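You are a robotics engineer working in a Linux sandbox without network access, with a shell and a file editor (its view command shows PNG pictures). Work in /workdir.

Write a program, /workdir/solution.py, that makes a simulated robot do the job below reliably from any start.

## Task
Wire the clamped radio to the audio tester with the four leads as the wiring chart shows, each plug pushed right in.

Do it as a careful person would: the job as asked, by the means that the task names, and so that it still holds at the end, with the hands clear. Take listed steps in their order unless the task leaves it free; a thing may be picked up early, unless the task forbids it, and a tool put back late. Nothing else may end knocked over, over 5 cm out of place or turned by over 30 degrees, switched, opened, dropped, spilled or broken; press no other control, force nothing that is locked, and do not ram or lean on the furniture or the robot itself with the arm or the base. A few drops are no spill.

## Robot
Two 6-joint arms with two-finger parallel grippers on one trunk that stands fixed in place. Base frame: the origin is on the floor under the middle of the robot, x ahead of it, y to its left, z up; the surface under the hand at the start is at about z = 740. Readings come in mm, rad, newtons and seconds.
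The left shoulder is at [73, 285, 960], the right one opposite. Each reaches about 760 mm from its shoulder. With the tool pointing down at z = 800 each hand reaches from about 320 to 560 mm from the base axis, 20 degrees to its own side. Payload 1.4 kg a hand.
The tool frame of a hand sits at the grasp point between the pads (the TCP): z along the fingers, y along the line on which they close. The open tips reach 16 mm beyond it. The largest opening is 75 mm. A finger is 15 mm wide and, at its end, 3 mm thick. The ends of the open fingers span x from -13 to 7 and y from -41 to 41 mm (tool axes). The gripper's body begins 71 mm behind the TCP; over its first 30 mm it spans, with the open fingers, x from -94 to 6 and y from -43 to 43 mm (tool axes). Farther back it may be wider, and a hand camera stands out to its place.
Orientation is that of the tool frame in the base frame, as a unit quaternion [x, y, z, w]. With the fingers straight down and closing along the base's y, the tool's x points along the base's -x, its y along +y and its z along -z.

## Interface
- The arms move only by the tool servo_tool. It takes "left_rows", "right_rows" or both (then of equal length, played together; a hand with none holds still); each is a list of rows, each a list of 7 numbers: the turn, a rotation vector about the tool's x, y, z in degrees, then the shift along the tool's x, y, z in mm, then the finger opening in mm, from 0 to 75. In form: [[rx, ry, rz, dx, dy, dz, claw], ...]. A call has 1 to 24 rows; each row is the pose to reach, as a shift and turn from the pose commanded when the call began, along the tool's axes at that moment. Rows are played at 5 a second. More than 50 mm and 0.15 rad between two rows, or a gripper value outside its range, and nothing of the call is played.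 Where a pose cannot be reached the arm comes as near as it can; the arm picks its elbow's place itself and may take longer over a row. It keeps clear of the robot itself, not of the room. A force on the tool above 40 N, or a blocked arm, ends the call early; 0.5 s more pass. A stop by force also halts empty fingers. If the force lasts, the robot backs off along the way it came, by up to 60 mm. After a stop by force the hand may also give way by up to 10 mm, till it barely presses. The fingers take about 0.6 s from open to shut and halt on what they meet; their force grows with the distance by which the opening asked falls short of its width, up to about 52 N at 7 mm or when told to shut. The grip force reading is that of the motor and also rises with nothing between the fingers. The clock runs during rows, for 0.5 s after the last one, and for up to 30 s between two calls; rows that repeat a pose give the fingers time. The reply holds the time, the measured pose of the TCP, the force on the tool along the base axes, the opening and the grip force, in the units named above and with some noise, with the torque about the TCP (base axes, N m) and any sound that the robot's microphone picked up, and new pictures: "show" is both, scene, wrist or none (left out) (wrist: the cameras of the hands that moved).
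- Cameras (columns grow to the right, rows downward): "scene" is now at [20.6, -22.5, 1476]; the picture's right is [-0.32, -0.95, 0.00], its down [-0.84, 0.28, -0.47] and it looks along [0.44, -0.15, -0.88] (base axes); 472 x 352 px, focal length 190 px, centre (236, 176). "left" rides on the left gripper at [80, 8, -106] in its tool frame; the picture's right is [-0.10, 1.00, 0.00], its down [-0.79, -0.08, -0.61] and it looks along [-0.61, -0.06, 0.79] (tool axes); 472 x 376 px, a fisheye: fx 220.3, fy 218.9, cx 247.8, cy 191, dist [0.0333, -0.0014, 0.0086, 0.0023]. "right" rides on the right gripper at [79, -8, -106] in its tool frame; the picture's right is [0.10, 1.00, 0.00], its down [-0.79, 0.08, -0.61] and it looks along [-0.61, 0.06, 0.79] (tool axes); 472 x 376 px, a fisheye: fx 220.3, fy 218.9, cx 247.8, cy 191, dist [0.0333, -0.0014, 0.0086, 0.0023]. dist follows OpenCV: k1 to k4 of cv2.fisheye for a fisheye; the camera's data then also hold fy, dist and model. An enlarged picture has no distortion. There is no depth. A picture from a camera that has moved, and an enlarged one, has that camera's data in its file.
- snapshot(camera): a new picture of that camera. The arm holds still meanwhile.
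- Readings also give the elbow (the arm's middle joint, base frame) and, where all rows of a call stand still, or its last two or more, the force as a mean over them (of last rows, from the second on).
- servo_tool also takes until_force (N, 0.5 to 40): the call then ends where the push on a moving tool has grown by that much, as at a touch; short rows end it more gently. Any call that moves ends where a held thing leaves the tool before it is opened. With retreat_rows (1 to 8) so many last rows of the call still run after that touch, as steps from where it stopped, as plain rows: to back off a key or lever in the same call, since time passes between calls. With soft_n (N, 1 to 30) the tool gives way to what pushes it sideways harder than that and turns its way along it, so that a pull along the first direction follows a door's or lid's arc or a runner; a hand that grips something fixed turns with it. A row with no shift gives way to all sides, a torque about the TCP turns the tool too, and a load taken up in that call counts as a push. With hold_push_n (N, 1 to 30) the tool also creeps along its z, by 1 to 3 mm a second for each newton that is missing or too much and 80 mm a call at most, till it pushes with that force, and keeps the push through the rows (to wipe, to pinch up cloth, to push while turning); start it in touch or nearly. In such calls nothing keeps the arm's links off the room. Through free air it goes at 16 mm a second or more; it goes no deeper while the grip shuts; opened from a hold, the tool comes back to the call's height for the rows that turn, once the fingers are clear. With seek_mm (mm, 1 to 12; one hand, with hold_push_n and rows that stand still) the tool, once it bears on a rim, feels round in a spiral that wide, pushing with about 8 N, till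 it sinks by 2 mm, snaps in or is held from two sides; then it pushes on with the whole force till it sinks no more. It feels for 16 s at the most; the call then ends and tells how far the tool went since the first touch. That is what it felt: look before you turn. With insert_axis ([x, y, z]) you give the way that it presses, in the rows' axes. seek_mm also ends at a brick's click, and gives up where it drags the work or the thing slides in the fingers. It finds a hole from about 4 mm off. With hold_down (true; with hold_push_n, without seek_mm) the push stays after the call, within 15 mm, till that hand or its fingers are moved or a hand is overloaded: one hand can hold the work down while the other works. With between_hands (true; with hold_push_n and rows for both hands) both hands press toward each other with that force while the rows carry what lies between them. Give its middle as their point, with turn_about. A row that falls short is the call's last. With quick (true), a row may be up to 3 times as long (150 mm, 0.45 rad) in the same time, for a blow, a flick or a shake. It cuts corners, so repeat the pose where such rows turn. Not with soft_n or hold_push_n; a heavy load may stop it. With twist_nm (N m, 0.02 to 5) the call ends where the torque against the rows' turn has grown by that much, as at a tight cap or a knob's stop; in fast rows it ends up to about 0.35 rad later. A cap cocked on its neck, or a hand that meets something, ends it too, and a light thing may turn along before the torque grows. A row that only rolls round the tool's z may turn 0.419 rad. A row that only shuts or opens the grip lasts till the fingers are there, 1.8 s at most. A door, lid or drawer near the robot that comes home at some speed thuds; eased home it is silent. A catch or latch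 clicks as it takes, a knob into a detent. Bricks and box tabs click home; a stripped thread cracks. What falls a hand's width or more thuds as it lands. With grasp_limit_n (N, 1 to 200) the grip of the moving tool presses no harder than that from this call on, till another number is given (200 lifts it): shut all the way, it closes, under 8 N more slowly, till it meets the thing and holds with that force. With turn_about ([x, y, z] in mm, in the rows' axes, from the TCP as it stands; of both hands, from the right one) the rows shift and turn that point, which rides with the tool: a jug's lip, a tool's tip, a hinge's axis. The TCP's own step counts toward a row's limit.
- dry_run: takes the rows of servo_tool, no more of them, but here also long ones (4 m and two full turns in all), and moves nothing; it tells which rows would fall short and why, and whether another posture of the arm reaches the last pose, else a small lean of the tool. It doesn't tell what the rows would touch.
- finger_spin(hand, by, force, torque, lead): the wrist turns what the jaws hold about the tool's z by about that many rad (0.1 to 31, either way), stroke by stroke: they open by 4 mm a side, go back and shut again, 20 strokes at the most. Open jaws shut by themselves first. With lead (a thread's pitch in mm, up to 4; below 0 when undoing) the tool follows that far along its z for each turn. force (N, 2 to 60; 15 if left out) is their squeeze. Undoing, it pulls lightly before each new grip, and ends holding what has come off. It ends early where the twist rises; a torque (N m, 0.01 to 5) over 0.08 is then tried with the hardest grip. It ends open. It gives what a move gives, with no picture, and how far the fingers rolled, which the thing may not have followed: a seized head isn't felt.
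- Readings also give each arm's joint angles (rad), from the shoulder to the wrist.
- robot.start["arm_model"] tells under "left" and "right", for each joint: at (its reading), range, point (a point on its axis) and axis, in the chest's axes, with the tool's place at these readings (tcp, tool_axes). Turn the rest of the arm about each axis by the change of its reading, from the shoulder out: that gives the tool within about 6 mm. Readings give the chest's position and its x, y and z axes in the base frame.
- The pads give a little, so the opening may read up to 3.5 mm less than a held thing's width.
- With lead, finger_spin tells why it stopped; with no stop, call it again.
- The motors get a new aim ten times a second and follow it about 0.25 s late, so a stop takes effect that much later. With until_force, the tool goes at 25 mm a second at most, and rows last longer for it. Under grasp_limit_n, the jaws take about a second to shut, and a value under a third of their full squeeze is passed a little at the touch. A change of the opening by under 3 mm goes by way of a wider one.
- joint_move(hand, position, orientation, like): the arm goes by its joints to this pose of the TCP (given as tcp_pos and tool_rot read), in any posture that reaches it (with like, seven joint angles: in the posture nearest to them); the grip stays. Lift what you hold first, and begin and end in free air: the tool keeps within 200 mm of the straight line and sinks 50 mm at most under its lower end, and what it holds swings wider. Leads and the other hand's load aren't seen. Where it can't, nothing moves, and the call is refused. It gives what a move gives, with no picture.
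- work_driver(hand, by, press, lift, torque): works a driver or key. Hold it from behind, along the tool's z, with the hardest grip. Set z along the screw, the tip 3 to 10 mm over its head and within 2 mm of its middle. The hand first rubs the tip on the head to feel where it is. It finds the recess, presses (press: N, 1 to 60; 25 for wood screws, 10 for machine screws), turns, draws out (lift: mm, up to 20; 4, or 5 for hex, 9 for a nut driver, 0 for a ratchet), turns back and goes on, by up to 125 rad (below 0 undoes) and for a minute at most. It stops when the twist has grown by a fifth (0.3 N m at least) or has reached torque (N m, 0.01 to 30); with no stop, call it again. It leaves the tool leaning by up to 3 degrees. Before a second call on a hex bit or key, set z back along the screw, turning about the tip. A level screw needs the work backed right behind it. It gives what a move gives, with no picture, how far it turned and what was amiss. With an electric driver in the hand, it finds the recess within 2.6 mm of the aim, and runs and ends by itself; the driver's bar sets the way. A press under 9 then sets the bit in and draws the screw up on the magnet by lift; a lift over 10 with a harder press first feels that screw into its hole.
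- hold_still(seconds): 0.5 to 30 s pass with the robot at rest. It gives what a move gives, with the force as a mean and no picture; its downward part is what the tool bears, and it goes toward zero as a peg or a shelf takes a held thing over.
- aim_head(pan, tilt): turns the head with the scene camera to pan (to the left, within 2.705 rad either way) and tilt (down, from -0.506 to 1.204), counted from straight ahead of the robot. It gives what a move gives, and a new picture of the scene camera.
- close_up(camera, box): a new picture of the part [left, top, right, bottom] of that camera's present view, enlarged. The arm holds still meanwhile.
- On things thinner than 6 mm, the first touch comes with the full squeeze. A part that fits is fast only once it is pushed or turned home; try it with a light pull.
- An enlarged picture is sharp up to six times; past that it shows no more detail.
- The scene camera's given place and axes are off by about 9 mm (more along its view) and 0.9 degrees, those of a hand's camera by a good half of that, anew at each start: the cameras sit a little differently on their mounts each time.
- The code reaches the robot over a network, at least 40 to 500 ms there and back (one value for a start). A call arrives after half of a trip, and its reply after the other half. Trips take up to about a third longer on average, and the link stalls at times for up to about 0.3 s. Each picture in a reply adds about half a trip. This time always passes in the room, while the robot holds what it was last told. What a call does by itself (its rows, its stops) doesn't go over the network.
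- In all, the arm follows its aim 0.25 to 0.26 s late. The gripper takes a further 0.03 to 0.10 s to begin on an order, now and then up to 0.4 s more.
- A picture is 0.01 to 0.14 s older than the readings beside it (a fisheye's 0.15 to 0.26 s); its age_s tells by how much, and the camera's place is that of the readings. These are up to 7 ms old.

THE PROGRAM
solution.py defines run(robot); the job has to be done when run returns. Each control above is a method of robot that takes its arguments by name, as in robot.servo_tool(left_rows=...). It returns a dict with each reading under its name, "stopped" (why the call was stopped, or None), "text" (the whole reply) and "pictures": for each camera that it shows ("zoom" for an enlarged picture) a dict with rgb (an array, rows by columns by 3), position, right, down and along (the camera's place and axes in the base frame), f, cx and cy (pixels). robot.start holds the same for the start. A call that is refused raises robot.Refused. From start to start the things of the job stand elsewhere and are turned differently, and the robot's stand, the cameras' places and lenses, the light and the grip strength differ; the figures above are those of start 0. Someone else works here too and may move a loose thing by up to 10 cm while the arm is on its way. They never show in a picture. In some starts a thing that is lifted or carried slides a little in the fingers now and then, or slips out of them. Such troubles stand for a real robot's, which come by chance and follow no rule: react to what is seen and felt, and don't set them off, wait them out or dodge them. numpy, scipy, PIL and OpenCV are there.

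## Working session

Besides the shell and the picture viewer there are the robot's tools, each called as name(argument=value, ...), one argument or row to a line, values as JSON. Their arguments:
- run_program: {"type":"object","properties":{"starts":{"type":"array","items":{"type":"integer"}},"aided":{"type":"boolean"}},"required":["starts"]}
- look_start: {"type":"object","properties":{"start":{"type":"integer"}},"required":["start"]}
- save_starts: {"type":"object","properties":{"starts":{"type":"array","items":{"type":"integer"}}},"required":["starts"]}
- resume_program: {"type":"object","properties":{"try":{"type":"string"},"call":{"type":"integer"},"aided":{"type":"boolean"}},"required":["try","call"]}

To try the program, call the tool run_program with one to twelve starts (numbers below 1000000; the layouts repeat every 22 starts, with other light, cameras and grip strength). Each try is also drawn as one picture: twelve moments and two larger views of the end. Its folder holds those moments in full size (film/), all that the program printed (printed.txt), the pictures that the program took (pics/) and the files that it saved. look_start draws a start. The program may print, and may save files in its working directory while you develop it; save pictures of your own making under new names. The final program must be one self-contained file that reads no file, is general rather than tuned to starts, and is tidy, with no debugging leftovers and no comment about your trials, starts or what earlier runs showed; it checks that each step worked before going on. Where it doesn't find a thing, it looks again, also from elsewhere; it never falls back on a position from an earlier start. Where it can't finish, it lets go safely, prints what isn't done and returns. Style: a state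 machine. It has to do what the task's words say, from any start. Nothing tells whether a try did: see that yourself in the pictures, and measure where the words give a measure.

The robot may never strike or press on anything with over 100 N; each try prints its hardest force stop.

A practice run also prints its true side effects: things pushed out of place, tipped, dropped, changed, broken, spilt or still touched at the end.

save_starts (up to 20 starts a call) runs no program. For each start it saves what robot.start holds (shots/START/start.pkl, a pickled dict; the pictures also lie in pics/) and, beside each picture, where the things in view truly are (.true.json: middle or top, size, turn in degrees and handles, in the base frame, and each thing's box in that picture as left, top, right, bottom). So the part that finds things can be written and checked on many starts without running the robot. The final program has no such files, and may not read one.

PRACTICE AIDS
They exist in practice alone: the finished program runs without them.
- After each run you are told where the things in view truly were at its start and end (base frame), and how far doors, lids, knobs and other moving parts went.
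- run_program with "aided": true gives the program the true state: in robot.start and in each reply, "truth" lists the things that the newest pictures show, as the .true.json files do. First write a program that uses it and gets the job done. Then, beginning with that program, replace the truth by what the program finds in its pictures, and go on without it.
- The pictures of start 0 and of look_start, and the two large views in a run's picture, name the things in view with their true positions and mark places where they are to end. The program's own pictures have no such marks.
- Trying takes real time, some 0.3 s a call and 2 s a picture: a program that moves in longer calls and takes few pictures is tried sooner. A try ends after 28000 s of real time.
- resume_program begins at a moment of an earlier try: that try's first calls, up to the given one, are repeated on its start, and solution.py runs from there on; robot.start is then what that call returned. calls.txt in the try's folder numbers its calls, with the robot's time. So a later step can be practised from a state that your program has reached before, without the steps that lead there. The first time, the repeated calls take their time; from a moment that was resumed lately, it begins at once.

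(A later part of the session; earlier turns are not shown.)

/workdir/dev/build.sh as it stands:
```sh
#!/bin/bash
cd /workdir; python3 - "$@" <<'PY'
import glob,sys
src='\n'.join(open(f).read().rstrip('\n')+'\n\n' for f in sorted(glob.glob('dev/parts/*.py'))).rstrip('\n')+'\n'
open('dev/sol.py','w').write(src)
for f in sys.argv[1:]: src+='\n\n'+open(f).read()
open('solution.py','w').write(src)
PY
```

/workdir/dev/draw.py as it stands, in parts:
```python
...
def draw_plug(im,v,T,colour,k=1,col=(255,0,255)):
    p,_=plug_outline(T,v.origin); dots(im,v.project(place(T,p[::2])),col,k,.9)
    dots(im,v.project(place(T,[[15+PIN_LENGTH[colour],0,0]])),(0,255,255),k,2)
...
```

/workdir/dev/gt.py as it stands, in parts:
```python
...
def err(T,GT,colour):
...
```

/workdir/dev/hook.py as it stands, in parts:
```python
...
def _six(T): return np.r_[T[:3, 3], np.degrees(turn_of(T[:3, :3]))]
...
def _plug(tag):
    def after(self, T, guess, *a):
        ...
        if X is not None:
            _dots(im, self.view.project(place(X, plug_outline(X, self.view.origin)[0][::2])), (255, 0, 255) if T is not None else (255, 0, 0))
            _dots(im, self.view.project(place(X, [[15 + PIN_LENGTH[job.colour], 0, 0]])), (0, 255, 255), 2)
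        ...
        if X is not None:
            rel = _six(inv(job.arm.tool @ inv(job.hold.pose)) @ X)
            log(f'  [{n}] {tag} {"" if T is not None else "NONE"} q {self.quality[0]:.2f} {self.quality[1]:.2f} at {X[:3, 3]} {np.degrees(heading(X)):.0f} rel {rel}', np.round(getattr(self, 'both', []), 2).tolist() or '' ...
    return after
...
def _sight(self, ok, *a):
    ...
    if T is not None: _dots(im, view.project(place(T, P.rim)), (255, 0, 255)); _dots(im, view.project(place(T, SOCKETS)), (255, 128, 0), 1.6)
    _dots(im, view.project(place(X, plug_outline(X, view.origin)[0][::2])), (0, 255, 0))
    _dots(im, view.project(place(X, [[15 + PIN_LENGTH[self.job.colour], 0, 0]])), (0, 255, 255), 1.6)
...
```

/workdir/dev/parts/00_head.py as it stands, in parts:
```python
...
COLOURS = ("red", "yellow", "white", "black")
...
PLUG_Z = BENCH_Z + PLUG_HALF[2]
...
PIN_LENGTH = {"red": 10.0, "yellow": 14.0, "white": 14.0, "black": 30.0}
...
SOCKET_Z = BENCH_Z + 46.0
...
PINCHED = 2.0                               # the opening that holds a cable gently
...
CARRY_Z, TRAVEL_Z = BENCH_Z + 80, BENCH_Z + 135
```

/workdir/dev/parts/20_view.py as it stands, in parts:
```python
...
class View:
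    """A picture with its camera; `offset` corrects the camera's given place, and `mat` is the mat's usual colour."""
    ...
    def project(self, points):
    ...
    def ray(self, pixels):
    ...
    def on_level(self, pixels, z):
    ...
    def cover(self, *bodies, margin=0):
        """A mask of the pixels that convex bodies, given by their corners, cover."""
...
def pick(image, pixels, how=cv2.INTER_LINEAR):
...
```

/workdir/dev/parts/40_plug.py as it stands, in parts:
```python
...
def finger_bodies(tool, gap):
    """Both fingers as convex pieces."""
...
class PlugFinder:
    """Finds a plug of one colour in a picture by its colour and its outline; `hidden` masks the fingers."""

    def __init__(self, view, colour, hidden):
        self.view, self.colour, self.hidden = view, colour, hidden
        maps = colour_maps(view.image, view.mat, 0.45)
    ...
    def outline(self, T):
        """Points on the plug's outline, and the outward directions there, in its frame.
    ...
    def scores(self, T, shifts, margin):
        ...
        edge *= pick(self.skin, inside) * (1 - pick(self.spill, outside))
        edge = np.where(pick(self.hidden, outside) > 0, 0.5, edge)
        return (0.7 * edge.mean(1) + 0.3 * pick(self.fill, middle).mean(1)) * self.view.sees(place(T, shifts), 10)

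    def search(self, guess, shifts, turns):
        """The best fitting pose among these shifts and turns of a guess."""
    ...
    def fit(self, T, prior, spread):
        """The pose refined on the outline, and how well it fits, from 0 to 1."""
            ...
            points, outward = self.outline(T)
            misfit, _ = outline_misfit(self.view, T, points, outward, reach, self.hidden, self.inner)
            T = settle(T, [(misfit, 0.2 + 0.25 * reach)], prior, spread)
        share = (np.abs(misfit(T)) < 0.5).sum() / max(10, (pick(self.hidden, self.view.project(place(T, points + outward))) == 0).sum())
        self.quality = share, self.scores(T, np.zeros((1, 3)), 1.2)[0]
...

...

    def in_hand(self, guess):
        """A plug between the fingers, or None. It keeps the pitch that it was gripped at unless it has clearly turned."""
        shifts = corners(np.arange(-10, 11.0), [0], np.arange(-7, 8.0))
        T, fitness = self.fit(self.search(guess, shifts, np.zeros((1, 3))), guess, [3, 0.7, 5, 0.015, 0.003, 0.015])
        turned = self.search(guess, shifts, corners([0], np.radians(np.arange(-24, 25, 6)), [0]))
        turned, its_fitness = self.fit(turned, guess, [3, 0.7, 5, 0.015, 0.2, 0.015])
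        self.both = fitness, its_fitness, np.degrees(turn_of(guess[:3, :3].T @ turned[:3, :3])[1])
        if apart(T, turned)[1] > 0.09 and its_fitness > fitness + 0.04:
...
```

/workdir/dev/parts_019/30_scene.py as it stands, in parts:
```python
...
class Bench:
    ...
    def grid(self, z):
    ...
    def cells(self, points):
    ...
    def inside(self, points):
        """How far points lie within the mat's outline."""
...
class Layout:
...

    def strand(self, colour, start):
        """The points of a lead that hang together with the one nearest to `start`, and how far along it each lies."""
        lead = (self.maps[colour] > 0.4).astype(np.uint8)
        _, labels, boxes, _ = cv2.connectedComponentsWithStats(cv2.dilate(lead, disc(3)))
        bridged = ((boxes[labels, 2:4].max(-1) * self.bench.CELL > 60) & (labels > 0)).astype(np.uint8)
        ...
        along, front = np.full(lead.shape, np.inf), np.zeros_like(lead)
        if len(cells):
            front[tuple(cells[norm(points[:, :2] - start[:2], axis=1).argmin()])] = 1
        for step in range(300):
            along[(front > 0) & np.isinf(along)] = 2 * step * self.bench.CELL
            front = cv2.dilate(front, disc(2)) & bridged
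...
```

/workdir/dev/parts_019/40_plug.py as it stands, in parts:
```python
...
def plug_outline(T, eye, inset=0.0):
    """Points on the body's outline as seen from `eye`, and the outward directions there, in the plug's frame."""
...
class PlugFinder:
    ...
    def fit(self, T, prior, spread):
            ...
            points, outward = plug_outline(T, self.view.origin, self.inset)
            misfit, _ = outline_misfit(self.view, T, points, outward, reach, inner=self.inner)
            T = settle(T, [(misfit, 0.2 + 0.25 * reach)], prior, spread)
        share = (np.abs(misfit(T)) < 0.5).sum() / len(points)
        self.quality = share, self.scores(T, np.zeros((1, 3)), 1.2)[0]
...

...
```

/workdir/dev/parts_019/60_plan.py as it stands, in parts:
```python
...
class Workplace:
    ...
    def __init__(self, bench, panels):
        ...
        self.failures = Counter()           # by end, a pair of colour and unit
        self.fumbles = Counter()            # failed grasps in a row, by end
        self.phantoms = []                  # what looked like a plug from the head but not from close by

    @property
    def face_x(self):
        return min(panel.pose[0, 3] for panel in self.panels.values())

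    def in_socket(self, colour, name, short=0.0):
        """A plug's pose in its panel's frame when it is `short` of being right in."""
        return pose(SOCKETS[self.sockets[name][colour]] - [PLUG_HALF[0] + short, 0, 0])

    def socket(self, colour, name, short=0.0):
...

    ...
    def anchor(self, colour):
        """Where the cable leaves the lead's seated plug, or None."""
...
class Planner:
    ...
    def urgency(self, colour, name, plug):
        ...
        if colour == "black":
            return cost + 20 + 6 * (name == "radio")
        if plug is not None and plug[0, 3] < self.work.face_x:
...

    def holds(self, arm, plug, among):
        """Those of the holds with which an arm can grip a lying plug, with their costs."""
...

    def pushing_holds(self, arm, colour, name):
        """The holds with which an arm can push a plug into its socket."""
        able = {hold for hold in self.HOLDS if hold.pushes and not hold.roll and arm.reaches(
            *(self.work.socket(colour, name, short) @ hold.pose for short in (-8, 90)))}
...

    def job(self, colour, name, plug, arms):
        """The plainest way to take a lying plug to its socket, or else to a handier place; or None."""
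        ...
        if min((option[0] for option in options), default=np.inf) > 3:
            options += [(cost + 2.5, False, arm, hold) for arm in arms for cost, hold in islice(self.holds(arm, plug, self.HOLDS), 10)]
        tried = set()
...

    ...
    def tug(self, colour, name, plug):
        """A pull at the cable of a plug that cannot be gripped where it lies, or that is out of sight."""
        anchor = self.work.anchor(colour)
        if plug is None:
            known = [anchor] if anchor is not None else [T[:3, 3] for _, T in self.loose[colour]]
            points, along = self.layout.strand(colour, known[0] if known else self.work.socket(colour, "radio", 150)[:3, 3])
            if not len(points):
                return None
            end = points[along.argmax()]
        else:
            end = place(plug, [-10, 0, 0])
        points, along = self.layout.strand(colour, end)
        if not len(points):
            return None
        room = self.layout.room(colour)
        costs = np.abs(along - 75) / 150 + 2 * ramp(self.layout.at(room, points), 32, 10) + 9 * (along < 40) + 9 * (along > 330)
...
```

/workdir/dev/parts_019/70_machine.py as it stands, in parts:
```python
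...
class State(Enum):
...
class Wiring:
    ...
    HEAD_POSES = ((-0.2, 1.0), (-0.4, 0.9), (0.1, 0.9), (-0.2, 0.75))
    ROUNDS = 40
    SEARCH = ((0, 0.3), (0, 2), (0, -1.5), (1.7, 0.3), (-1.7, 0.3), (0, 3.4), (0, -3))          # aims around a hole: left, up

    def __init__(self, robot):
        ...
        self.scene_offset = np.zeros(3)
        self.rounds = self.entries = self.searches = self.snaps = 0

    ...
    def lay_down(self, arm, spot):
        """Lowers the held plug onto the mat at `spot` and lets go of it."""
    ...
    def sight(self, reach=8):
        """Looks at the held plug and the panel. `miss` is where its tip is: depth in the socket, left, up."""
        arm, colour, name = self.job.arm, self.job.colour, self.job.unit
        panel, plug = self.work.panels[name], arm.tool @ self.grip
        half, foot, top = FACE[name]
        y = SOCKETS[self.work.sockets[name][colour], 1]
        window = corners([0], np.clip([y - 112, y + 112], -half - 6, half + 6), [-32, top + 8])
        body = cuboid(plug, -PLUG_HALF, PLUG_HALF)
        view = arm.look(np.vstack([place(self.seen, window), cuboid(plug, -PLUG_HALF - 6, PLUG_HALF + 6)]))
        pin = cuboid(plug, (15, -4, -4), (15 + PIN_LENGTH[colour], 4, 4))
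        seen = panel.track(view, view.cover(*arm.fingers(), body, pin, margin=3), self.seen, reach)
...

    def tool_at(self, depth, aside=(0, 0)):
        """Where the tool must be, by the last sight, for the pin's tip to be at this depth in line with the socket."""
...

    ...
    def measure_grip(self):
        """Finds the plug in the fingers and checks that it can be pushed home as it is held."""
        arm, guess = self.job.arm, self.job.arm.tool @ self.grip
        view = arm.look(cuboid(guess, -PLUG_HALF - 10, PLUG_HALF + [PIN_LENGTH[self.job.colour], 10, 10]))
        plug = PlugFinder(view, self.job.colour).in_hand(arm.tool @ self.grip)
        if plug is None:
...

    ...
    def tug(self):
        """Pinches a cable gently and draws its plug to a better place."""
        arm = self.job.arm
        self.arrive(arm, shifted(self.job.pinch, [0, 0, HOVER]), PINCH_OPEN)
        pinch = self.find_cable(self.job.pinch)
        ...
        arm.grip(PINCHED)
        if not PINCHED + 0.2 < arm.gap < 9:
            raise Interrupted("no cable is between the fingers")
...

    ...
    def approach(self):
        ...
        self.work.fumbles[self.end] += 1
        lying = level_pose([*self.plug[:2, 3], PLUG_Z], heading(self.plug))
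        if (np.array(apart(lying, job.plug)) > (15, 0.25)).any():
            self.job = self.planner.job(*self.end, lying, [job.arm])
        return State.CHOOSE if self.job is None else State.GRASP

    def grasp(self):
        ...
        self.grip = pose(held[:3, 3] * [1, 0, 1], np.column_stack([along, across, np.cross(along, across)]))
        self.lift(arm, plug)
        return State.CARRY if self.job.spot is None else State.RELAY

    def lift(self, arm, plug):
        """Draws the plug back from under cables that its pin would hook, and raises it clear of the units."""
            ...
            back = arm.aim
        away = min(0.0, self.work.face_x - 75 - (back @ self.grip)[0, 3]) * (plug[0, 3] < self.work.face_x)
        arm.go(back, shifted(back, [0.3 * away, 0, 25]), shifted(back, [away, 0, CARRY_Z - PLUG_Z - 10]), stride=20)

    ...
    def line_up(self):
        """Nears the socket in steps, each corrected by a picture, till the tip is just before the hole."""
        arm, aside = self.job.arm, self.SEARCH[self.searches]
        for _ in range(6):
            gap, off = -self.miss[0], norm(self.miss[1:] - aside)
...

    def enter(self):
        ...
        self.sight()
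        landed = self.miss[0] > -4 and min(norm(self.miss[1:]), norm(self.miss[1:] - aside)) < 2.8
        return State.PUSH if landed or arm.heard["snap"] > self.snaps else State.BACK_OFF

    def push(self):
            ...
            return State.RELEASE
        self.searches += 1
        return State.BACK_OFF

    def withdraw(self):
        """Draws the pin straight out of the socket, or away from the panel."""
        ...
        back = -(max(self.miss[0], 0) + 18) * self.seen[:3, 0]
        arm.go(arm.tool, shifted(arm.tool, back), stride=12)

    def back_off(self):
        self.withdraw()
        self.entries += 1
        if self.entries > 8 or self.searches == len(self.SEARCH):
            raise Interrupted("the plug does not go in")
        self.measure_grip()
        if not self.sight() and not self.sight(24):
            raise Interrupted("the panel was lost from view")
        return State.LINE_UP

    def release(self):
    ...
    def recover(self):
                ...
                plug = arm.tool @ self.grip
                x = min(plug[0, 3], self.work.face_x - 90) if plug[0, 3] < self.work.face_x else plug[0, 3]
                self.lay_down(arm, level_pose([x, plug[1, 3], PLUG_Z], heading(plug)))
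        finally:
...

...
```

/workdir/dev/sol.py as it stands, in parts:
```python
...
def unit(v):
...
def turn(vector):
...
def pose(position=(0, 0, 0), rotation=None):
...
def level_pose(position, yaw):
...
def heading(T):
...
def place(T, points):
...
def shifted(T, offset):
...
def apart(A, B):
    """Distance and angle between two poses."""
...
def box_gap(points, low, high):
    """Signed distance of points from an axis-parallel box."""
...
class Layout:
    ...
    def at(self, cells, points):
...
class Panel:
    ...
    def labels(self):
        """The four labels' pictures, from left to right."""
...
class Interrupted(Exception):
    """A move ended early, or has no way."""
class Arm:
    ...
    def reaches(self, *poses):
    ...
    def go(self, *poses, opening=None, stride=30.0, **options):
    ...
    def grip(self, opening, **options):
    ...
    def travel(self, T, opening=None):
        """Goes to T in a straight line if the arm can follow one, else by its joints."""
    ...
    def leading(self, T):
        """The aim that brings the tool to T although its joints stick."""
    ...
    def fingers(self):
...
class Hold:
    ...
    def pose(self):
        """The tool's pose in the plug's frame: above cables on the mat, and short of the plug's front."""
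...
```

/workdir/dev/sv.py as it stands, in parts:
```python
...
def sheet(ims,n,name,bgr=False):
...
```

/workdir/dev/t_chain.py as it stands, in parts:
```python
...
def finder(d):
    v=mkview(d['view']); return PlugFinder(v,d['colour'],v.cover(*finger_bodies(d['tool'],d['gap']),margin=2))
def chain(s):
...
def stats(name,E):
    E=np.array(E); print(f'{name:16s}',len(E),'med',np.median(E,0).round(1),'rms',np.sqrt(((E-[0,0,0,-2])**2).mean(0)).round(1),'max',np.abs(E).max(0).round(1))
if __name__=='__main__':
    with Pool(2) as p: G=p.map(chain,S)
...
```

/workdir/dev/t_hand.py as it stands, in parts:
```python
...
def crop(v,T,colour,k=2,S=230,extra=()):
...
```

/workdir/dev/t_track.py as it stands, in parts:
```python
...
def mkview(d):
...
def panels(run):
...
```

```bash
cd /workdir; python3 - <<'E'
p='dev/parts/40_plug.py'; s=open(p).read()
a=s.index('    def in_hand')
s=s[:a]+'''    def in_hand(self, guess):
        """A plug between the fingers, or None. It may have slid in them, but keeps the pitch that it was gripped at."""
        across = np.cross(unit(place(inv(guess), self.view.origin) * [1, 0, 1]), [0, 1, 0])
        T = self.search(guess, np.outer(np.arange(-8, 8.1, 0.5), across), np.zeros((1, 3)))
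        T, fitness = self.fit(T, T, [2, 0.2, 2, 0.003, 0.003, 0.003])
        return T if fitness > 0.36 else None
'''
s=s.replace('''by its colour and its outline; `hidden` masks the fingers."""

    def __init__(self, view, colour, hidden):
        self.view, self.colour, self.hidden = view, colour, hidden''','''by its colour and its outline."""

    def __init__(self, view, colour):
        self.view, self.colour = view, colour''')
s=s.replace('''        edge = np.where(pick(self.hidden, outside) > 0, 0.5, edge)
''','')
s=s.replace("reach, self.hidden, self.inner)","reach, inner=self.inner)")
s=s.replace("/ max(10, (pick(self.hidden, self.view.project(place(T, points + outward))) == 0).sum())","/ len(points)")
open(p,'w').write(s)
p='dev/t_black.py'; s=open(p).read()
s=s.replace(",v.cover(*finger_bodies(d['tool'],d['gap']),margin=2))",")")
open(p,'w').write(s)
p='dev/t_chain.py'; s=open(p).read()
s=s.replace(",v.cover(*finger_bodies(d['tool'],d['gap']),margin=2))",")")
s=s[:s.index("if __name__")]+'''def both(s):
    g=chain(s); F=finder(s['d']); T=F.in_hand(g); return g,T,F.quality
if __name__=='__main__':
    from t_hand import crop
    from sv import sheet
    with Pool(2) as p: R=p.map(both,S)
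    for c in COLOURS:
        stats(c+' guess',[err(r[0],s['GT'],c) for s,r in zip(S,R) if s['colour']==c])
        stats(c+' fit',[err(r[1],s['GT'],c) for s,r in zip(S,R) if s['colour']==c and r[1] is not None]); print('   fitness',np.sort([np.mean(r[2]) for s,r in zip(S,R) if s['colour']==c])[:5])
    ims=[]
    for s,(g,T,q) in zip(S,R):
        e=None if T is None else err(T,s['GT'],s['colour'])
        if e is None or np.abs(e[1:3]).max()>1.8:
            tag=f"{s['run'][1:3]}/{s['run'][9:]}:{s['n']}"; print(tag,s['colour'],s['hold'],err(g,s['GT'],s['colour']).round(1),e if e is None else e.round(1),np.round(q,2))
            im=crop(mkview(s['d']['view']),T,s['colour'],1.0,170,[(s['GT'],(0,255,0))]); cv2.putText(im,tag,(3,15),0,.5,(0,255,255),1); ims.append(im)
    if ims: sheet(ims[:14],7,'a')
'''
open(p,'w').write(s)
p='dev/draw.py'; s=open(p).read()
s=s.replace("p,_=plug_outline(T,v.origin)","p,_=PlugFinder(v,colour).outline(T)")
open(p,'w').write(s)
E
bash dev/build.sh; python3 dev/t_chain.py
```

```text
red guess        16 med [-0.2 -0.2  1.1 -2.1] rms [1.7 0.7 1.8 2.2] max [3.2 1.5 3.  5.7]
red fit          16 med [ 0.8 -0.   0.  -2.1] rms [1.7 0.6 1.  2.2] max [4.7 1.2 2.5 5.6]
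   fitness [0.716 0.777 0.782 0.815 0.831]
yellow guess     15 med [-1.4  0.4  0.4 -2.4] rms [2.  0.7 1.7 1.1] max [3.4 1.6 5.2 4.5]
yellow fit       15 med [-0.3  0.4  0.5 -2.4] rms [1.  0.6 0.9 1.1] max [1.7 1.3 1.9 4.5]
   fitness [0.739 0.787 0.798 0.809 0.818]
white guess      19 med [ 0.6 -0.1 -0.  -2.3] rms [1.6 0.7 2.  1.8] max [5.3 1.4 4.6 7.5]
white fit        19 med [ 1.2  0.1 -0.1 -2.3] rms [1.5 0.6 1.8 1.8] max [2.9 0.9 7.1 7.5]
   fitness [0.55  0.581 0.654 0.659 0.684]
black guess      17 med [ 2.1 -0.1 -0.5 -0.8] rms [2.3 0.8 1.6 2. ] max [3.6 1.8 3.3 3.8]
black fit        17 med [ 2.3 -0.   0.5 -0.8] rms [2.6 0.7 1.  2. ] max [4.6 1.5 2.5 3.8]
   fitness [0.443 0.59  0.625 0.647 0.666]
18/29:49 white ('35', '0') [-0.  -1.   0.4 -0.2] [ 2.2 -0.6  7.1 -0.2] [0.57 0.59]
18/29:100 black ('40', '0') [-2.8 -0.3  2.  -0.4] [-3.4 -0.8 -2.5 -0.4] [0.54 0.64]
19/45:192 red ('35', '0') [ 1.8 -1.1 -2.5  2.6] [ 1.9 -0.8 -2.5  2.6] [0.82 0.84]
19/47:27 yellow ('45', '0') [-0.4 -0.3  1.6 -2.5] [-0.7 -0.   1.9 -2.5] [0.79 0.86]
```

View /workdir/tmp/a.png

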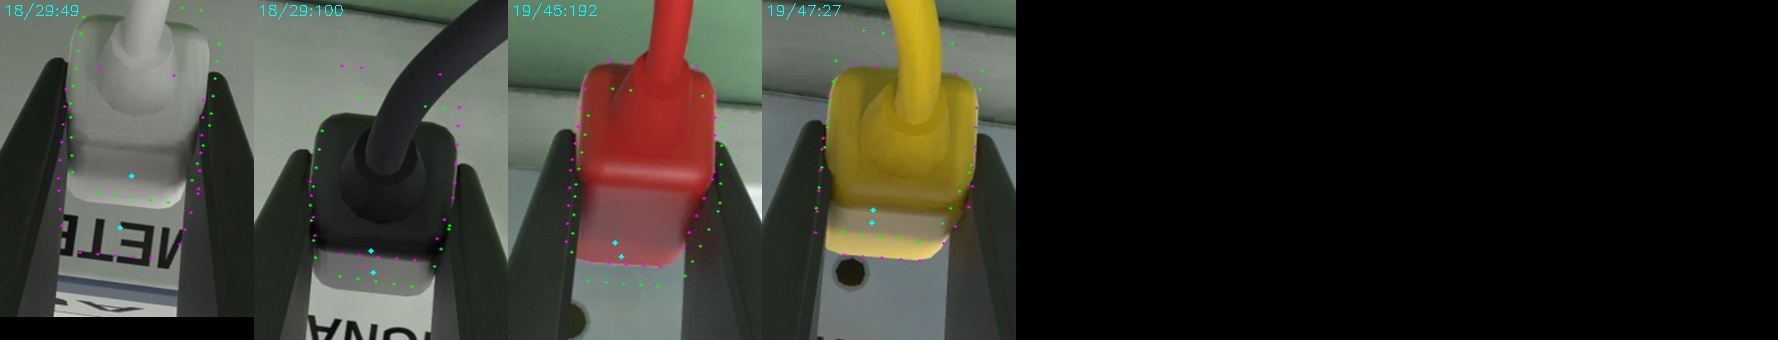

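```bash
cd /workdir; python3 - <<'E'
def sub(p,*pairs):
    s=open(p).read()
    for a,b in pairs:
        assert s.count(a)==1,(p,a,s.count(a)); s=s.replace(a,b)
    open(p,'w').write(s)
sub('dev/parts/40_plug.py',("[2, 0.2, 2, 0.003, 0.003, 0.003])\n        return T if fitness > 0.36","[2, 0.2, 2, 0.003, 0.006, 0.003])\n        return T if fitness > 0.5"))
sub('dev/parts/30_scene.py',
('''        lead = (self.maps[colour] > 0.4).astype(np.uint8)
        _, labels''','''        lead = ((self.maps[colour] > 0.4) & (self.bench.inside(self.bench.grid(PLUG_Z)) > 14)).astype(np.uint8)
        _, labels'''),
('''    def strand(self, colour, start):
        """The points of a lead that hang together with the one nearest to `start`, and how far along it each lies."""
''','''    def strand(self, colour, start=None):
        """The points of a lead that hang together with the one nearest to `start`, and how far along it each lies.

        Without a start, it is the hindmost point of the largest piece."""
'''),
('''        if len(cells):
            front[''','''        if len(cells):
            pieces = labels[tuple(cells.T)]
            start = points[pieces == np.bincount(pieces).argmax()][0] if start is None else start
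            front['''))
sub('dev/parts/60_plan.py',
('''cost + 20 + 6 * (name == "radio")''','''cost + 20 + 6 * (name == "tester")'''),
('''        anchor = self.work.anchor(colour)
        if plug is None:
            known = [anchor] if anchor is not None else [T[:3, 3] for _, T in self.loose[colour]]
            points, along = self.layout.strand(colour, known[0] if known else self.work.socket(colour, "radio", 150)[:3, 3])
            if not len(points):
                return None
            end = points[along.argmax()]
        else:
            end = place(plug, [-10, 0, 0])
        points, along = self.layout.strand(colour, end)
        if not len(points):
            return None
''','''        anchor, end = self.work.anchor(colour), None if plug is None else place(plug, [-10, 0, 0])
        others = [anchor] if anchor is not None else [T[:3, 3] for _, T in self.loose[colour]]
        if plug is None and others:
            points, along = self.layout.strand(colour, others[0])
            end = points[along.argmax()] if len(points) else None
        points, along = self.layout.strand(colour, end)
        if not len(points):
            return None
        end = points[along.argmin()] if end is None else end
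'''),
('''        able = {hold for hold in self.HOLDS if hold.pushes and not hold.roll and arm.reaches(''','''        able = {hold for hold in self.usable(colour) if hold.pushes and not hold.roll and arm.reaches('''),
('''islice(self.holds(arm, plug, self.HOLDS), 10)''','''islice(self.holds(arm, plug, self.usable(colour)), 10)'''),
('''    def holds(self, arm, plug, among):''','''    def usable(self, colour):
        """The holds for a plug; the black one's long pin must stay in the camera's view."""
        return [hold for hold in self.HOLDS if colour != "black" or hold.lean < 0.65]

    def holds(self, arm, plug, among):'''))
sub('dev/parts/60_plan.py',('''        self.fumbles = Counter() ''','''        self.misses = Counter()             # pushes beside the hole, by end
        self.fumbles = Counter() '''))
sub('dev/parts/70_machine.py',
('''    ROUNDS = 40
    SEARCH = ((0, 0.3), (0, 2), (0, -1.5), (1.7, 0.3), (-1.7, 0.3), (0, 3.4), (0, -3))          # aims around a hole: left, up
''','''    ROUNDS = 30
    SEARCH = ((0, 0), (0, 1.8), (0, -1.8), (0, 0), (1.8, 0), (-1.8, 0), (0, 0), (0, 3.4), (0, -3.4))        # left, up
'''),
("self.rounds = self.entries = self.searches = self.snaps = 0","self.rounds = self.snaps = 0"),
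('''    def tool_at(self, depth, aside=(0, 0)):''','''    @property
    def aside(self):
        """Where to aim, from the middle of the hole: somewhere else after each miss."""
        return self.SEARCH[self.work.misses[self.end] % len(self.SEARCH)]

    def tool_at(self, depth, aside=(0, 0)):'''),
('''        """Finds the plug in the fingers and checks that it can be pushed home as it is held."""
        arm, guess = self.job.arm, self.job.arm.tool @ self.grip
        view''','''        """Finds the plug in the fingers, tipped down to stand out against the mat, and checks that it can be pushed home."""
        arm, colour = self.job.arm, self.job.colour
        spot = pose(self.work.socket(colour, self.job.unit, PIN_LENGTH[colour] + 70)[:3, 3] + [0, 0, CARRY_Z - SOCKET_Z])
        tools = [spot @ pose(rotation=turn([0, share * self.job.hold.lean, 0])) @ inv(self.grip) for share in (0.8, 0.6, 0.4, 0.2)]
        arm.travel(next((T for T in tools if arm.reaches(T)), tools[-1]))
        guess = arm.tool @ self.grip
        view'''),
("PLUG_HALF + [PIN_LENGTH[self.job.colour], 10, 10]))\n        plug = PlugFinder(view, self.job.colour)","PLUG_HALF + [PIN_LENGTH[colour] + 6, 10, 10]))\n        plug = PlugFinder(view, colour)"),
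("if not PINCHED + 0.2 < arm.gap < 9:","if not PINCHED + 0.5 < arm.gap < 9:"),
('''        lying = level_pose([*self.plug[:2, 3], PLUG_Z], heading(self.plug))
        if (np.array(apart(lying, job.plug)) > (15, 0.25)).any():
''','''        moved = norm((self.plug - job.plug)[:2, 3]) > 28
        lying = level_pose([*(self.plug if moved else job.plug)[:2, 3], PLUG_Z], heading(self.plug))
        if moved or apart(lying, job.plug)[1] > 0.25:
'''),
('''        self.lift(arm, plug)
''','''        self.seen, self.snaps = self.work.panels[self.job.unit].pose, arm.heard["snap"]
        self.lift(arm, plug)
'''),
(" * (plug[0, 3] < self.work.face_x)\n","\n"),
('''        arm, colour, name = self.job.arm, self.job.colour, self.job.unit
        before = self.work.socket(colour, name, PIN_LENGTH[colour] + 32) @ inv(self.grip)
        arm.travel(shifted(before, [-12, 0, CARRY_Z - SOCKET_Z]))
        arm.go(before)
        self.measure_grip()
        self.work.fumbles[self.end] = 0
        self.seen, self.entries, self.searches, self.snaps = self.work.panels[name].pose, 0, 0, arm.heard["snap"]
''','''        arm, self.miss = self.job.arm, None
        self.measure_grip()
        self.work.fumbles[self.end] = 0
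        arm.go(self.work.socket(*self.end, PIN_LENGTH[self.job.colour] + 32) @ inv(self.grip))
'''),
('''        arm, aside = self.job.arm, self.SEARCH[self.searches]
        for _ in''','''        arm, aside = self.job.arm, self.aside
        for _ in'''),
('''        arm, aside = self.job.arm, self.SEARCH[self.searches]
        aim = arm.leading(self.tool_at(4, aside))''','''        arm, depth = self.job.arm, max(4, PIN_LENGTH[self.job.colour] - 16)
        aim = arm.leading(self.tool_at(depth, self.aside))'''),
("self.miss[0] > -4 and min(norm(self.miss[1:]), norm(self.miss[1:] - aside)) < 2.8","self.miss[0] > depth - 8 and min(norm(self.miss[1:]), norm(self.miss[1:] - self.aside)) < 2.8 + depth / 15"),
("        self.searches += 1\n",""),
('''        self.withdraw()
        self.entries += 1
        if self.entries > 8 or self.searches == len(self.SEARCH):
            raise Interrupted("the plug does not go in")
        self.measure_grip()
        if not self.sight() and not self.sight(24):
            raise Interrupted("the panel was lost from view")
        return State.LINE_UP
''','''        """After a miss, begins anew; after every third one, with a new grip."""
        self.withdraw()
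        self.work.misses[self.end] += 1
        if self.work.misses[self.end] % 3 == 0:
            raise Interrupted("the plug does not go in")
        return State.CARRY
'''),
('''        arm.go(arm.tool, shifted(arm.tool, back), stride=12)
''','''        arm.go(arm.tool, shifted(arm.tool, back), stride=12)
        self.miss = None
'''),
("                x = min(plug[0, 3], self.work.face_x - 90) if plug[0, 3] < self.work.face_x else plug[0, 3]\n                self.lay_down(arm, level_pose([x, plug[1, 3], PLUG_Z], heading(plug)))",
 "                self.lay_down(arm, level_pose([min(plug[0, 3], self.work.face_x - 90), plug[1, 3], PLUG_Z], heading(plug)))"),
("        arm, self.miss = self.job.arm, None\n        self.measure_grip()","        arm = self.job.arm\n        self.measure_grip()"),
)
sub('dev/hook.py',("plug_outline(X, self.view.origin)[0][::2]","self.outline(X)[0][::2]"),
("plug_outline(X, view.origin)[0][::2]","PlugFinder(view, self.job.colour).outline(X)[0][::2]"),
("np.round(getattr(self, 'both', []), 2).tolist() or '', ","_six(inv(guess) @ X)[[0, 2]] if tag == 'hand' else '', "))
E
bash dev/build.sh dev/hook.py; python3 dev/t_plan2.py 019_start36 79; python3 dev/t_plan2.py 019_start47 85 131 149;  python3 dev/t_plan2.py 019_start45 198; python3 dev/t_plan2.py 019_start56 79; for r in 018_start23 018_start25 018_start29 018_start34; do n=$(grep -m1 -o '\[[0-9]*\] JOB\( tug\)\? black' runs/$r/log.txt | grep -o '[0-9]*'); python3 dev/t_plan2.py $r $n; done
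```

```text
79 Tug 22.0 black radio left [504. 232.] by [-150.    0.] face 444 0.2s
85 Job 21.8 black radio left at [685. 248.] -30 lean 35 roll 14 face 443 0.2s
131 Job 22.3 black radio left at [535. 197.] 24 lean 20 roll -21 face 443 0.1s
149 Job 20.8 black radio left at [538. 188.] 18 lean 20 roll -21 face 443 0.1s
198 Job 21.7 black radio left at [448. 271.] -24 lean 25 roll 14 face 447 0.1s
79 Job 21.8 black radio right at [539. 111.] 24 lean 35 roll 14 face 501 0.2s
93 Job 21.9 black radio left at [450. 270.] -30 lean 20 roll 21 face 446 0.1s
96 Job 21.5 black radio left at [671. 246.] -30 lean 35 roll 14 face 443 0.2s
95 Job 20.4 black radio left at [545. 124.] 18 lean 35 roll 0 face 500 0.2s
120 Job 21.0 black radio right at [536. 109.] 24 lean 35 roll 7 face 500 0.3s
```

```bash
cd /workdir; python3 - <<'E'
import cv2,numpy as np,pickle
ims=[]
for s in (1,13):
    d=pickle.load(open(f'shots/{s}/start.pkl','rb'))
    print(s,d['left_tcp_pos'],d['pictures']['left']['position'])
    ims+=[cv2.resize(d['pictures'][k]['rgb'][:352,:,::-1],None,fx=1.9,fy=1.9,interpolation=cv2.INTER_CUBIC) for k in('scene','left')]
cv2.imwrite('tmp/a.png',np.vstack([np.hstack(ims[:2]),np.hstack(ims[2:])]))
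E
```

```text
1 [317.3, 101.1, 985.1] [ 237.3  110.3 1090.4]
13 [302.2, 139.1, 984.6] [ 223.2  148.8 1090.1]
```

View /workdir/tmp/a.png

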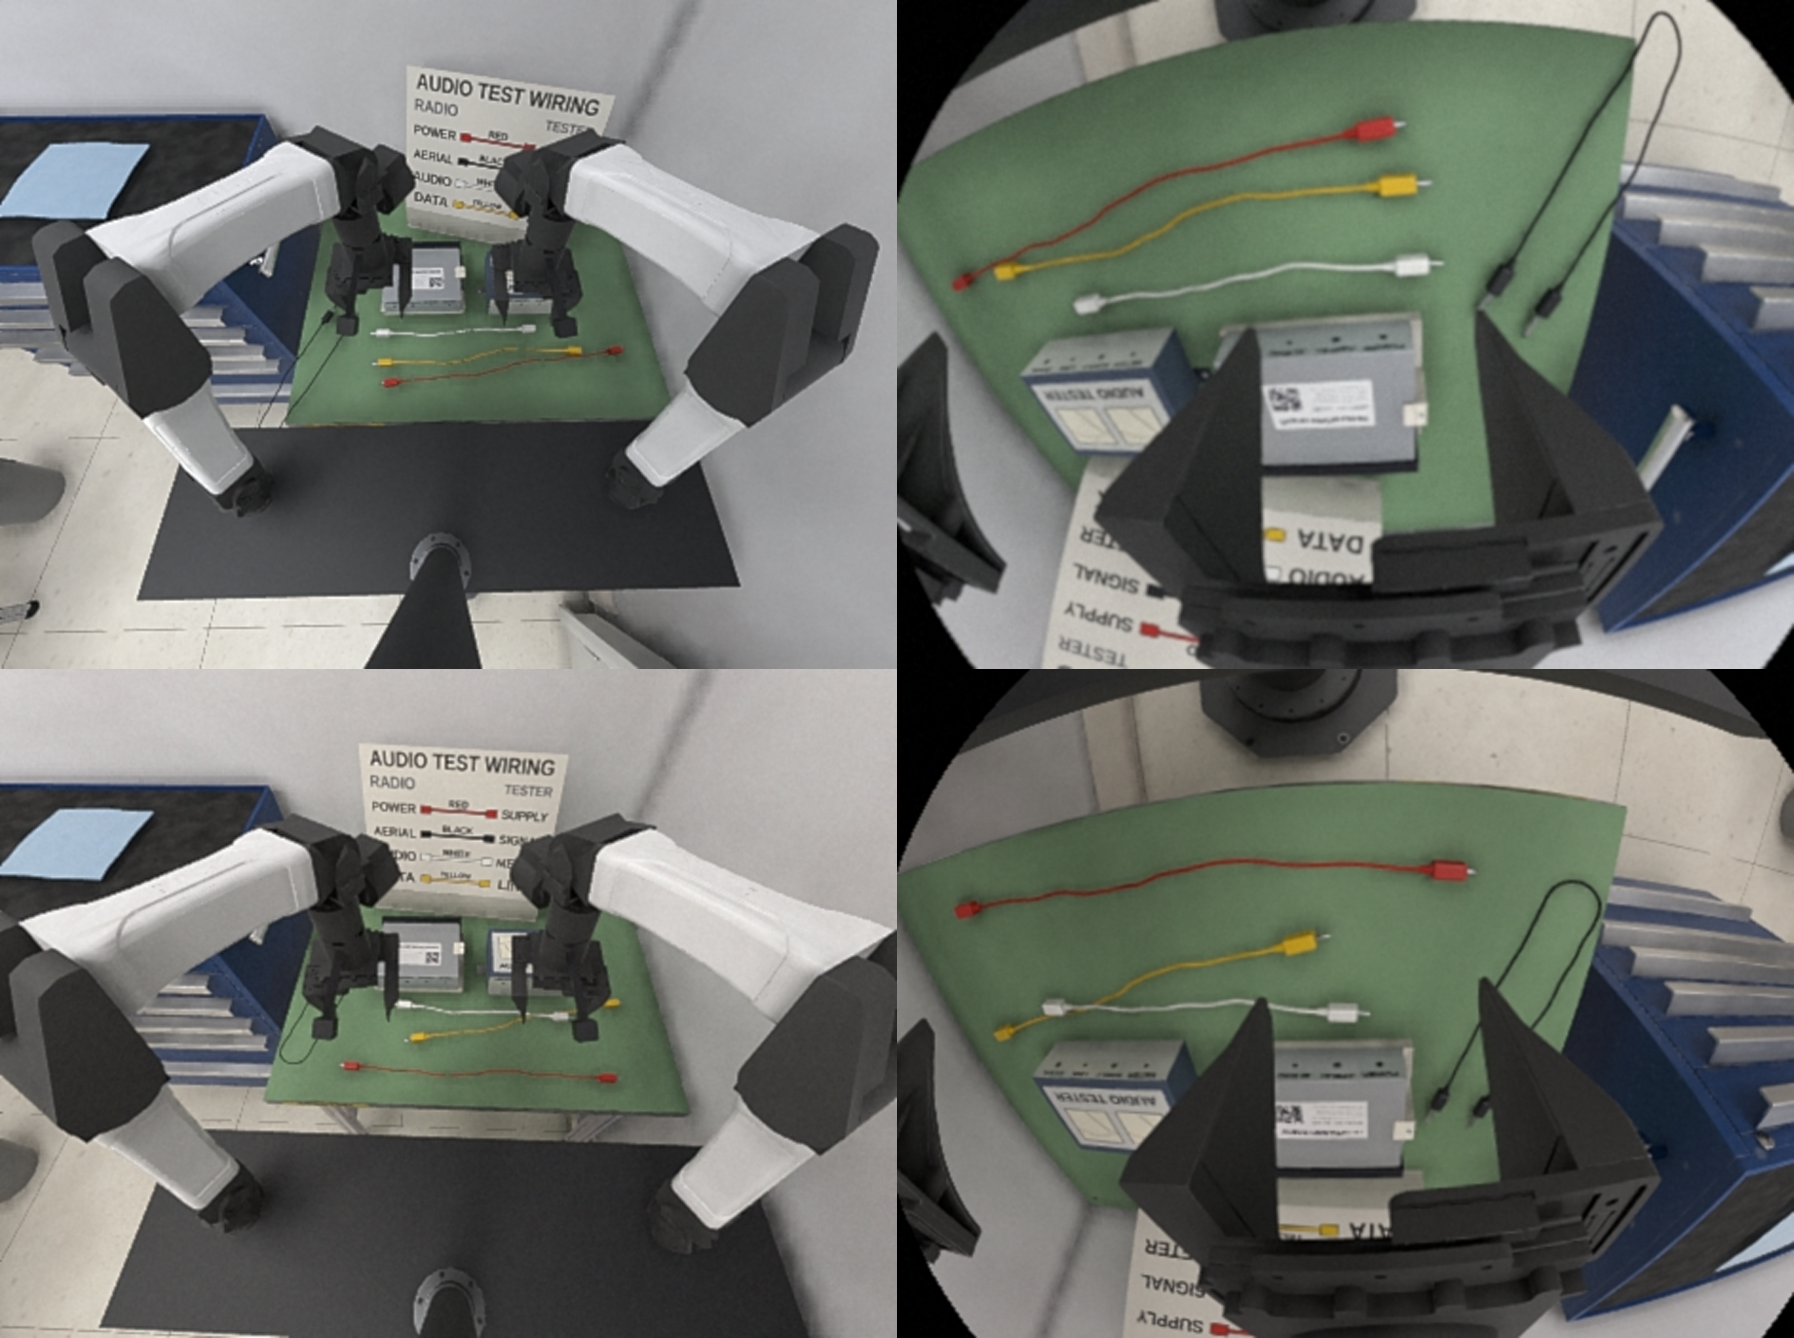

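```bash
cd /workdir; cat > tmp/q.py <<'E'
import sys; sys.path.insert(0,'/workdir/dev')
from t_track import *
def tri(s,a,b):
    d=pickle.load(open(f'/workdir/shots/{s}/start.pkl','rb')); vs=[View(d['pictures'][k]) for k in('scene','left')]
    A=[];B=[]
    for v,p in zip(vs,(a,b)):
        r=v.ray(np.array(p)/1.9); M=np.eye(3)-np.outer(r,r); A.append(M); B.append(M@v.origin)
    x=np.linalg.lstsq(np.vstack(A),np.concatenate(B),rcond=None)[0]; return x.round(),np.abs(np.vstack(A)@x-np.concatenate(B)).max().round()
print('rear top',tri(1,(264,114),(710,630)))
print('handle',tri(1,(268,272),(781,410)))
print('bench corner',tri(1,(287,423),(738,38)))
print('rear top 13',tri(13,(270,786-669),(672,1318-669)))
d=pickle.load(open(f'/workdir/shots/1/start.pkl','rb')); v=View(d['pictures']['scene'])
for z in (850,900,950,1000): print(z,v.on_level(np.array([264,114])/1.9,z).round(),v.on_level(np.array([175,265])/1.9,z).round(),v.on_level(np.array([268,272])/1.9,z-80).round())
print('foot',v.on_level(np.array([283,400])/1.9,100).round())
E
python3 tmp/q.py
```

```text
rear top (array([925., 425., 945.]), np.float64(2.0))
handle (array([492., 366., 868.]), np.float64(1.0))
bench corner (array([197., 314., 767.]), np.float64(1.0))
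rear top 13 (array([866., 407., 979.]), np.float64(29.0))
850 [1085.  503.  850.] [534. 586. 850.] [570. 424. 770.]
900 [1000.  463.  900.] [493. 539. 900.] [531. 394. 820.]
950 [915. 422. 950.] [452. 492. 950.] [492. 364. 870.]
1000 [ 830.  382. 1000.] [ 411.  445. 1000.] [454. 334. 920.]
foot [451. 642. 100.]
```

```bash
cd /workdir; cat > dev/sub.py <<'E'
def sub(p,*pairs):
    p=p if '/' in p else '/workdir/dev/parts/'+p+'.py'
    s=open(p).read()
    for a,b in pairs:
        assert s.count(a)==1,(p,a,s.count(a)); s=s.replace(a,b)
    open(p,'w').write(s)
E
python3 - <<'E'
import sys; sys.path.insert(0,'dev')
from sub import sub
sub('60_plan',('''self.bench.right + 30, self.bench.left + 40 - points[:, 1],
''','''self.bench.right + 30,
                       box_gap(points, (self.bench.front + 210, self.bench.left + 35, 0), (2000, 2000, 980)),
'''),("from what stands beside the bench and from the robot's stand","the wall, the tool cabinet and the robot's stand"))
E
bash dev/build.sh dev/hook.py; python3 dev/t_plan2.py 019_start47 85;  python3 dev/t_plan2.py 019_start45 198
```

```text
85 Job 22.1 black radio left at [685. 248.] -30 lean 35 roll 14 face 443 0.2s
198 Job 21.4 black radio left at [448. 271.] -24 lean 35 roll 7 face 447 0.2s
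```

run_program(
  starts=[58,69,67,48],
  aided=true,
)

```text
start 58: the program ran to its end; ended at 412 s after 296 calls; force stops 0; side effects: none; picture: runs/020_start58/film.png
truly, at the start (base frame, mm): black lead middle [537.0, 188.0, 742.0]; black plug middle [681.0, 160.0, 747.0], turned -83.0 degrees; red lead middle [290.0, -167.0, 743.0]; red plug middle [271.0, 86.0, 747.0], turned 4.0 degrees; red plug middle [308.0, -419.0, 747.0], turned -175.0 degrees; yellow lead middle [319.0, -56.0, 743.0]; yellow plug middle [364.0, 155.0, 747.0], turned -13.0 degrees; yellow plug middle [268.0, -265.0, 747.0], turned 169.0 degrees; white lead middle [416.0, -22.0, 743.0]; white plug middle [414.0, 150.0, 747.0], turned 1.0 degrees; white plug middle [418.0, -194.0, 747.0], turned -179.0 degrees; wiring chart middle [703.0, -184.0, 913.0], turned -96.0 degrees
truly, at the end (base frame, mm): black lead middle [484.0, 147.0, 754.0]; black plug middle [447.0, 61.0, 786.0], turned -90.0 degrees; black plug middle [689.0, 100.0, 747.0], turned -85.0 degrees; red lead middle [332.0, -63.0, 756.0]; red plug middle [436.0, 103.0, 786.0], turned -89.0 degrees; red plug middle [436.0, -189.0, 785.0], turned -90.0 degrees; yellow lead middle [338.0, -125.0, 758.0]; yellow plug middle [438.0, -23.0, 786.0], turned -90.0 degrees; yellow plug middle [439.0, -231.0, 786.0], turned -90.0 degrees; white lead middle [356.0, -61.0, 764.0]; white plug middle [439.0, 19.0, 786.0], turned -90.0 degrees; white plug middle [439.0, -147.0, 786.0], turned -91.0 degrees
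No way was found to the plugs that are left.
Not done: the black lead is not in the tester.

start 69: the program ran to its end; ended at 695 s after 519 calls; force stops 1, the hardest at 40 N; side effects: none; picture: runs/020_start69/film.png
truly, at the start (base frame, mm): black lead middle [527.0, 297.0, 740.0]; black plug middle [695.0, 237.0, 747.0], turned -119.0 degrees; black plug middle [666.0, 185.0, 747.0], turned -119.0 degrees; red lead middle [414.0, -85.0, 743.0]; red plug middle [397.0, 166.0, 747.0], turned 2.0 degrees; red plug middle [419.0, -335.0, 747.0], turned 176.0 degrees; yellow lead middle [412.0, -199.0, 744.0]; yellow plug middle [432.0, 15.0, 747.0], turned 2.0 degrees; yellow plug middle [395.0, -415.0, 747.0], turned 175.0 degrees; white lead middle [376.0, -115.0, 743.0]; white plug middle [379.0, 57.0, 747.0], turned -1.0 degrees; white plug middle [373.0, -287.0, 747.0], turned 179.0 degrees; top tool cabinet drawer middle [557.0, 750.0, 872.0], slid to 0.0 (shut 0.0, open 375.0)
truly, at the end (base frame, mm): black lead middle [298.0, -103.0, 755.0]; black plug middle [447.0, 61.0, 786.0], turned -91.0 degrees; black plug middle [447.0, -273.0, 786.0], turned -90.0 degrees; red lead middle [341.0, -55.0, 755.0]; red plug middle [436.0, 103.0, 785.0], turned -91.0 degrees; red plug middle [437.0, -189.0, 786.0], turned -90.0 degrees; yellow lead middle [398.0, -116.0, 771.0]; yellow plug middle [439.0, -23.0, 786.0], turned -90.0 degrees; yellow plug middle [438.0, -231.0, 786.0], turned -90.0 degrees; white lead middle [355.0, -62.0, 762.0]; white plug middle [439.0, 19.0, 786.0], turned -90.0 degrees; white plug middle [435.0, -147.0, 786.0], turned -90.0 degrees
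truly, parts that move: top tool cabinet drawer slides from 0 (shut) to 375 (open) mm: 0 at the start, 0 to 0 on the way, 0 at the end
BACK_OFF: the plug does not go in
CARRY: the plug is not seen in the fingers
GRASP: stopped in row 2 (left hand): the force on the tool passed its limit at 40 N (the readings are from after the stop); the commanded pose is now the measured one
GRASP: the fingers did not shut on the plug alone
CARRY: the plug sits too far back in the fingers

start 67: the program ran to its end; ended at 362 s after 287 calls; force stops 0; side effects: none; picture: runs/020_start67/film.png
truly, at the start (base frame, mm): black lead middle [288.0, 316.0, 736.0]; black plug middle [457.0, 263.0, 747.0], turned -117.0 degrees; black plug middle [430.0, 210.0, 747.0], turned -117.0 degrees; red lead middle [314.0, -145.0, 743.0]; red plug middle [280.0, 108.0, 747.0], turned 8.0 degrees; red plug middle [348.0, -397.0, 747.0], turned -172.0 degrees; yellow lead middle [342.0, -91.0, 743.0]; yellow plug middle [327.0, 125.0, 747.0], turned 2.0 degrees; yellow plug middle [349.0, -307.0, 747.0], turned 176.0 degrees; white lead middle [405.0, -38.0, 743.0]; white plug middle [402.0, 134.0, 747.0], turned 1.0 degrees; white plug middle [407.0, -210.0, 747.0], turned -179.0 degrees
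truly, at the end (base frame, mm): black lead middle [330.0, -106.0, 766.0]; black plug middle [447.0, 61.0, 786.0], turned -90.0 degrees; black plug middle [444.0, -273.0, 786.0], turned -90.0 degrees; red lead middle [338.0, -60.0, 756.0]; red plug middle [437.0, 103.0, 785.0], turned -90.0 degrees; red plug middle [436.0, -189.0, 785.0], turned -90.0 degrees; yellow lead middle [335.0, -118.0, 759.0]; yellow plug middle [437.0, -23.0, 786.0], turned -90.0 degrees; yellow plug middle [439.0, -231.0, 786.0], turned -90.0 degrees; white lead middle [355.0, -62.0, 763.0]; white plug middle [438.0, 19.0, 786.0], turned -90.0 degrees; white plug middle [439.0, -147.0, 785.0], turned -90.0 degrees

start 48: the program ran to its end; ended at 403 s after 244 calls; force stops 0; side effects: none; picture: runs/020_start48/film.png
truly, at the start (base frame, mm): black lead middle [526.0, 100.0, 742.0]; black plug middle [671.0, 143.0, 747.0], turned -55.0 degrees; black plug middle [706.0, 94.0, 747.0], turned -55.0 degrees; red lead middle [302.0, -268.0, 743.0]; red plug middle [292.0, -14.0, 747.0], turned 3.0 degrees; red plug middle [314.0, -523.0, 747.0], turned -177.0 degrees; yellow lead middle [327.0, -158.0, 743.0]; yellow plug middle [333.0, 59.0, 747.0], turned -2.0 degrees; yellow plug middle [321.0, -375.0, 747.0], turned 177.0 degrees; white lead middle [413.0, -260.0, 743.0]; white plug middle [420.0, -88.0, 747.0], turned -2.0 degrees; white plug middle [406.0, -432.0, 747.0], turned 178.0 degrees; top tool cabinet drawer middle [557.0, 650.0, 872.0], slid to 0.0 (shut 0.0, open 375.0); second tool cabinet drawer middle [557.0, 650.0, 779.0], slid to 0.0 (shut 0.0, open 375.0)
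truly, at the end (base frame, mm): black lead middle [461.0, 44.0, 756.0]; black plug middle [447.0, -39.0, 786.0], turned -90.0 degrees; black plug middle [705.0, 94.0, 747.0], turned -60.0 degrees; red lead middle [346.0, -162.0, 757.0]; red plug middle [437.0, 3.0, 786.0], turned -90.0 degrees; red plug middle [436.0, -289.0, 785.0], turned -90.0 degrees; yellow lead middle [336.0, -216.0, 760.0]; yellow plug middle [439.0, -123.0, 786.0], turned -89.0 degrees; yellow plug middle [439.0, -331.0, 786.0], turned -90.0 degrees; white lead middle [355.0, -161.0, 764.0]; white plug middle [439.0, -81.0, 786.0], turned -90.0 degrees; white plug middle [439.0, -247.0, 785.0], turned -90.0 degrees
truly, parts that move: top tool cabinet drawer slides from 0 (shut) to 375 (open) mm: 0 at the start, 0 to 0 on the way, 0 at the end; second tool cabinet drawer slides from 0 (shut) to 375 (open) mm: 0 at the start, 0 to 0 on the way, 0 at the end
No way was found to the plugs that are left.
Not done: the black lead is not in the tester.
```

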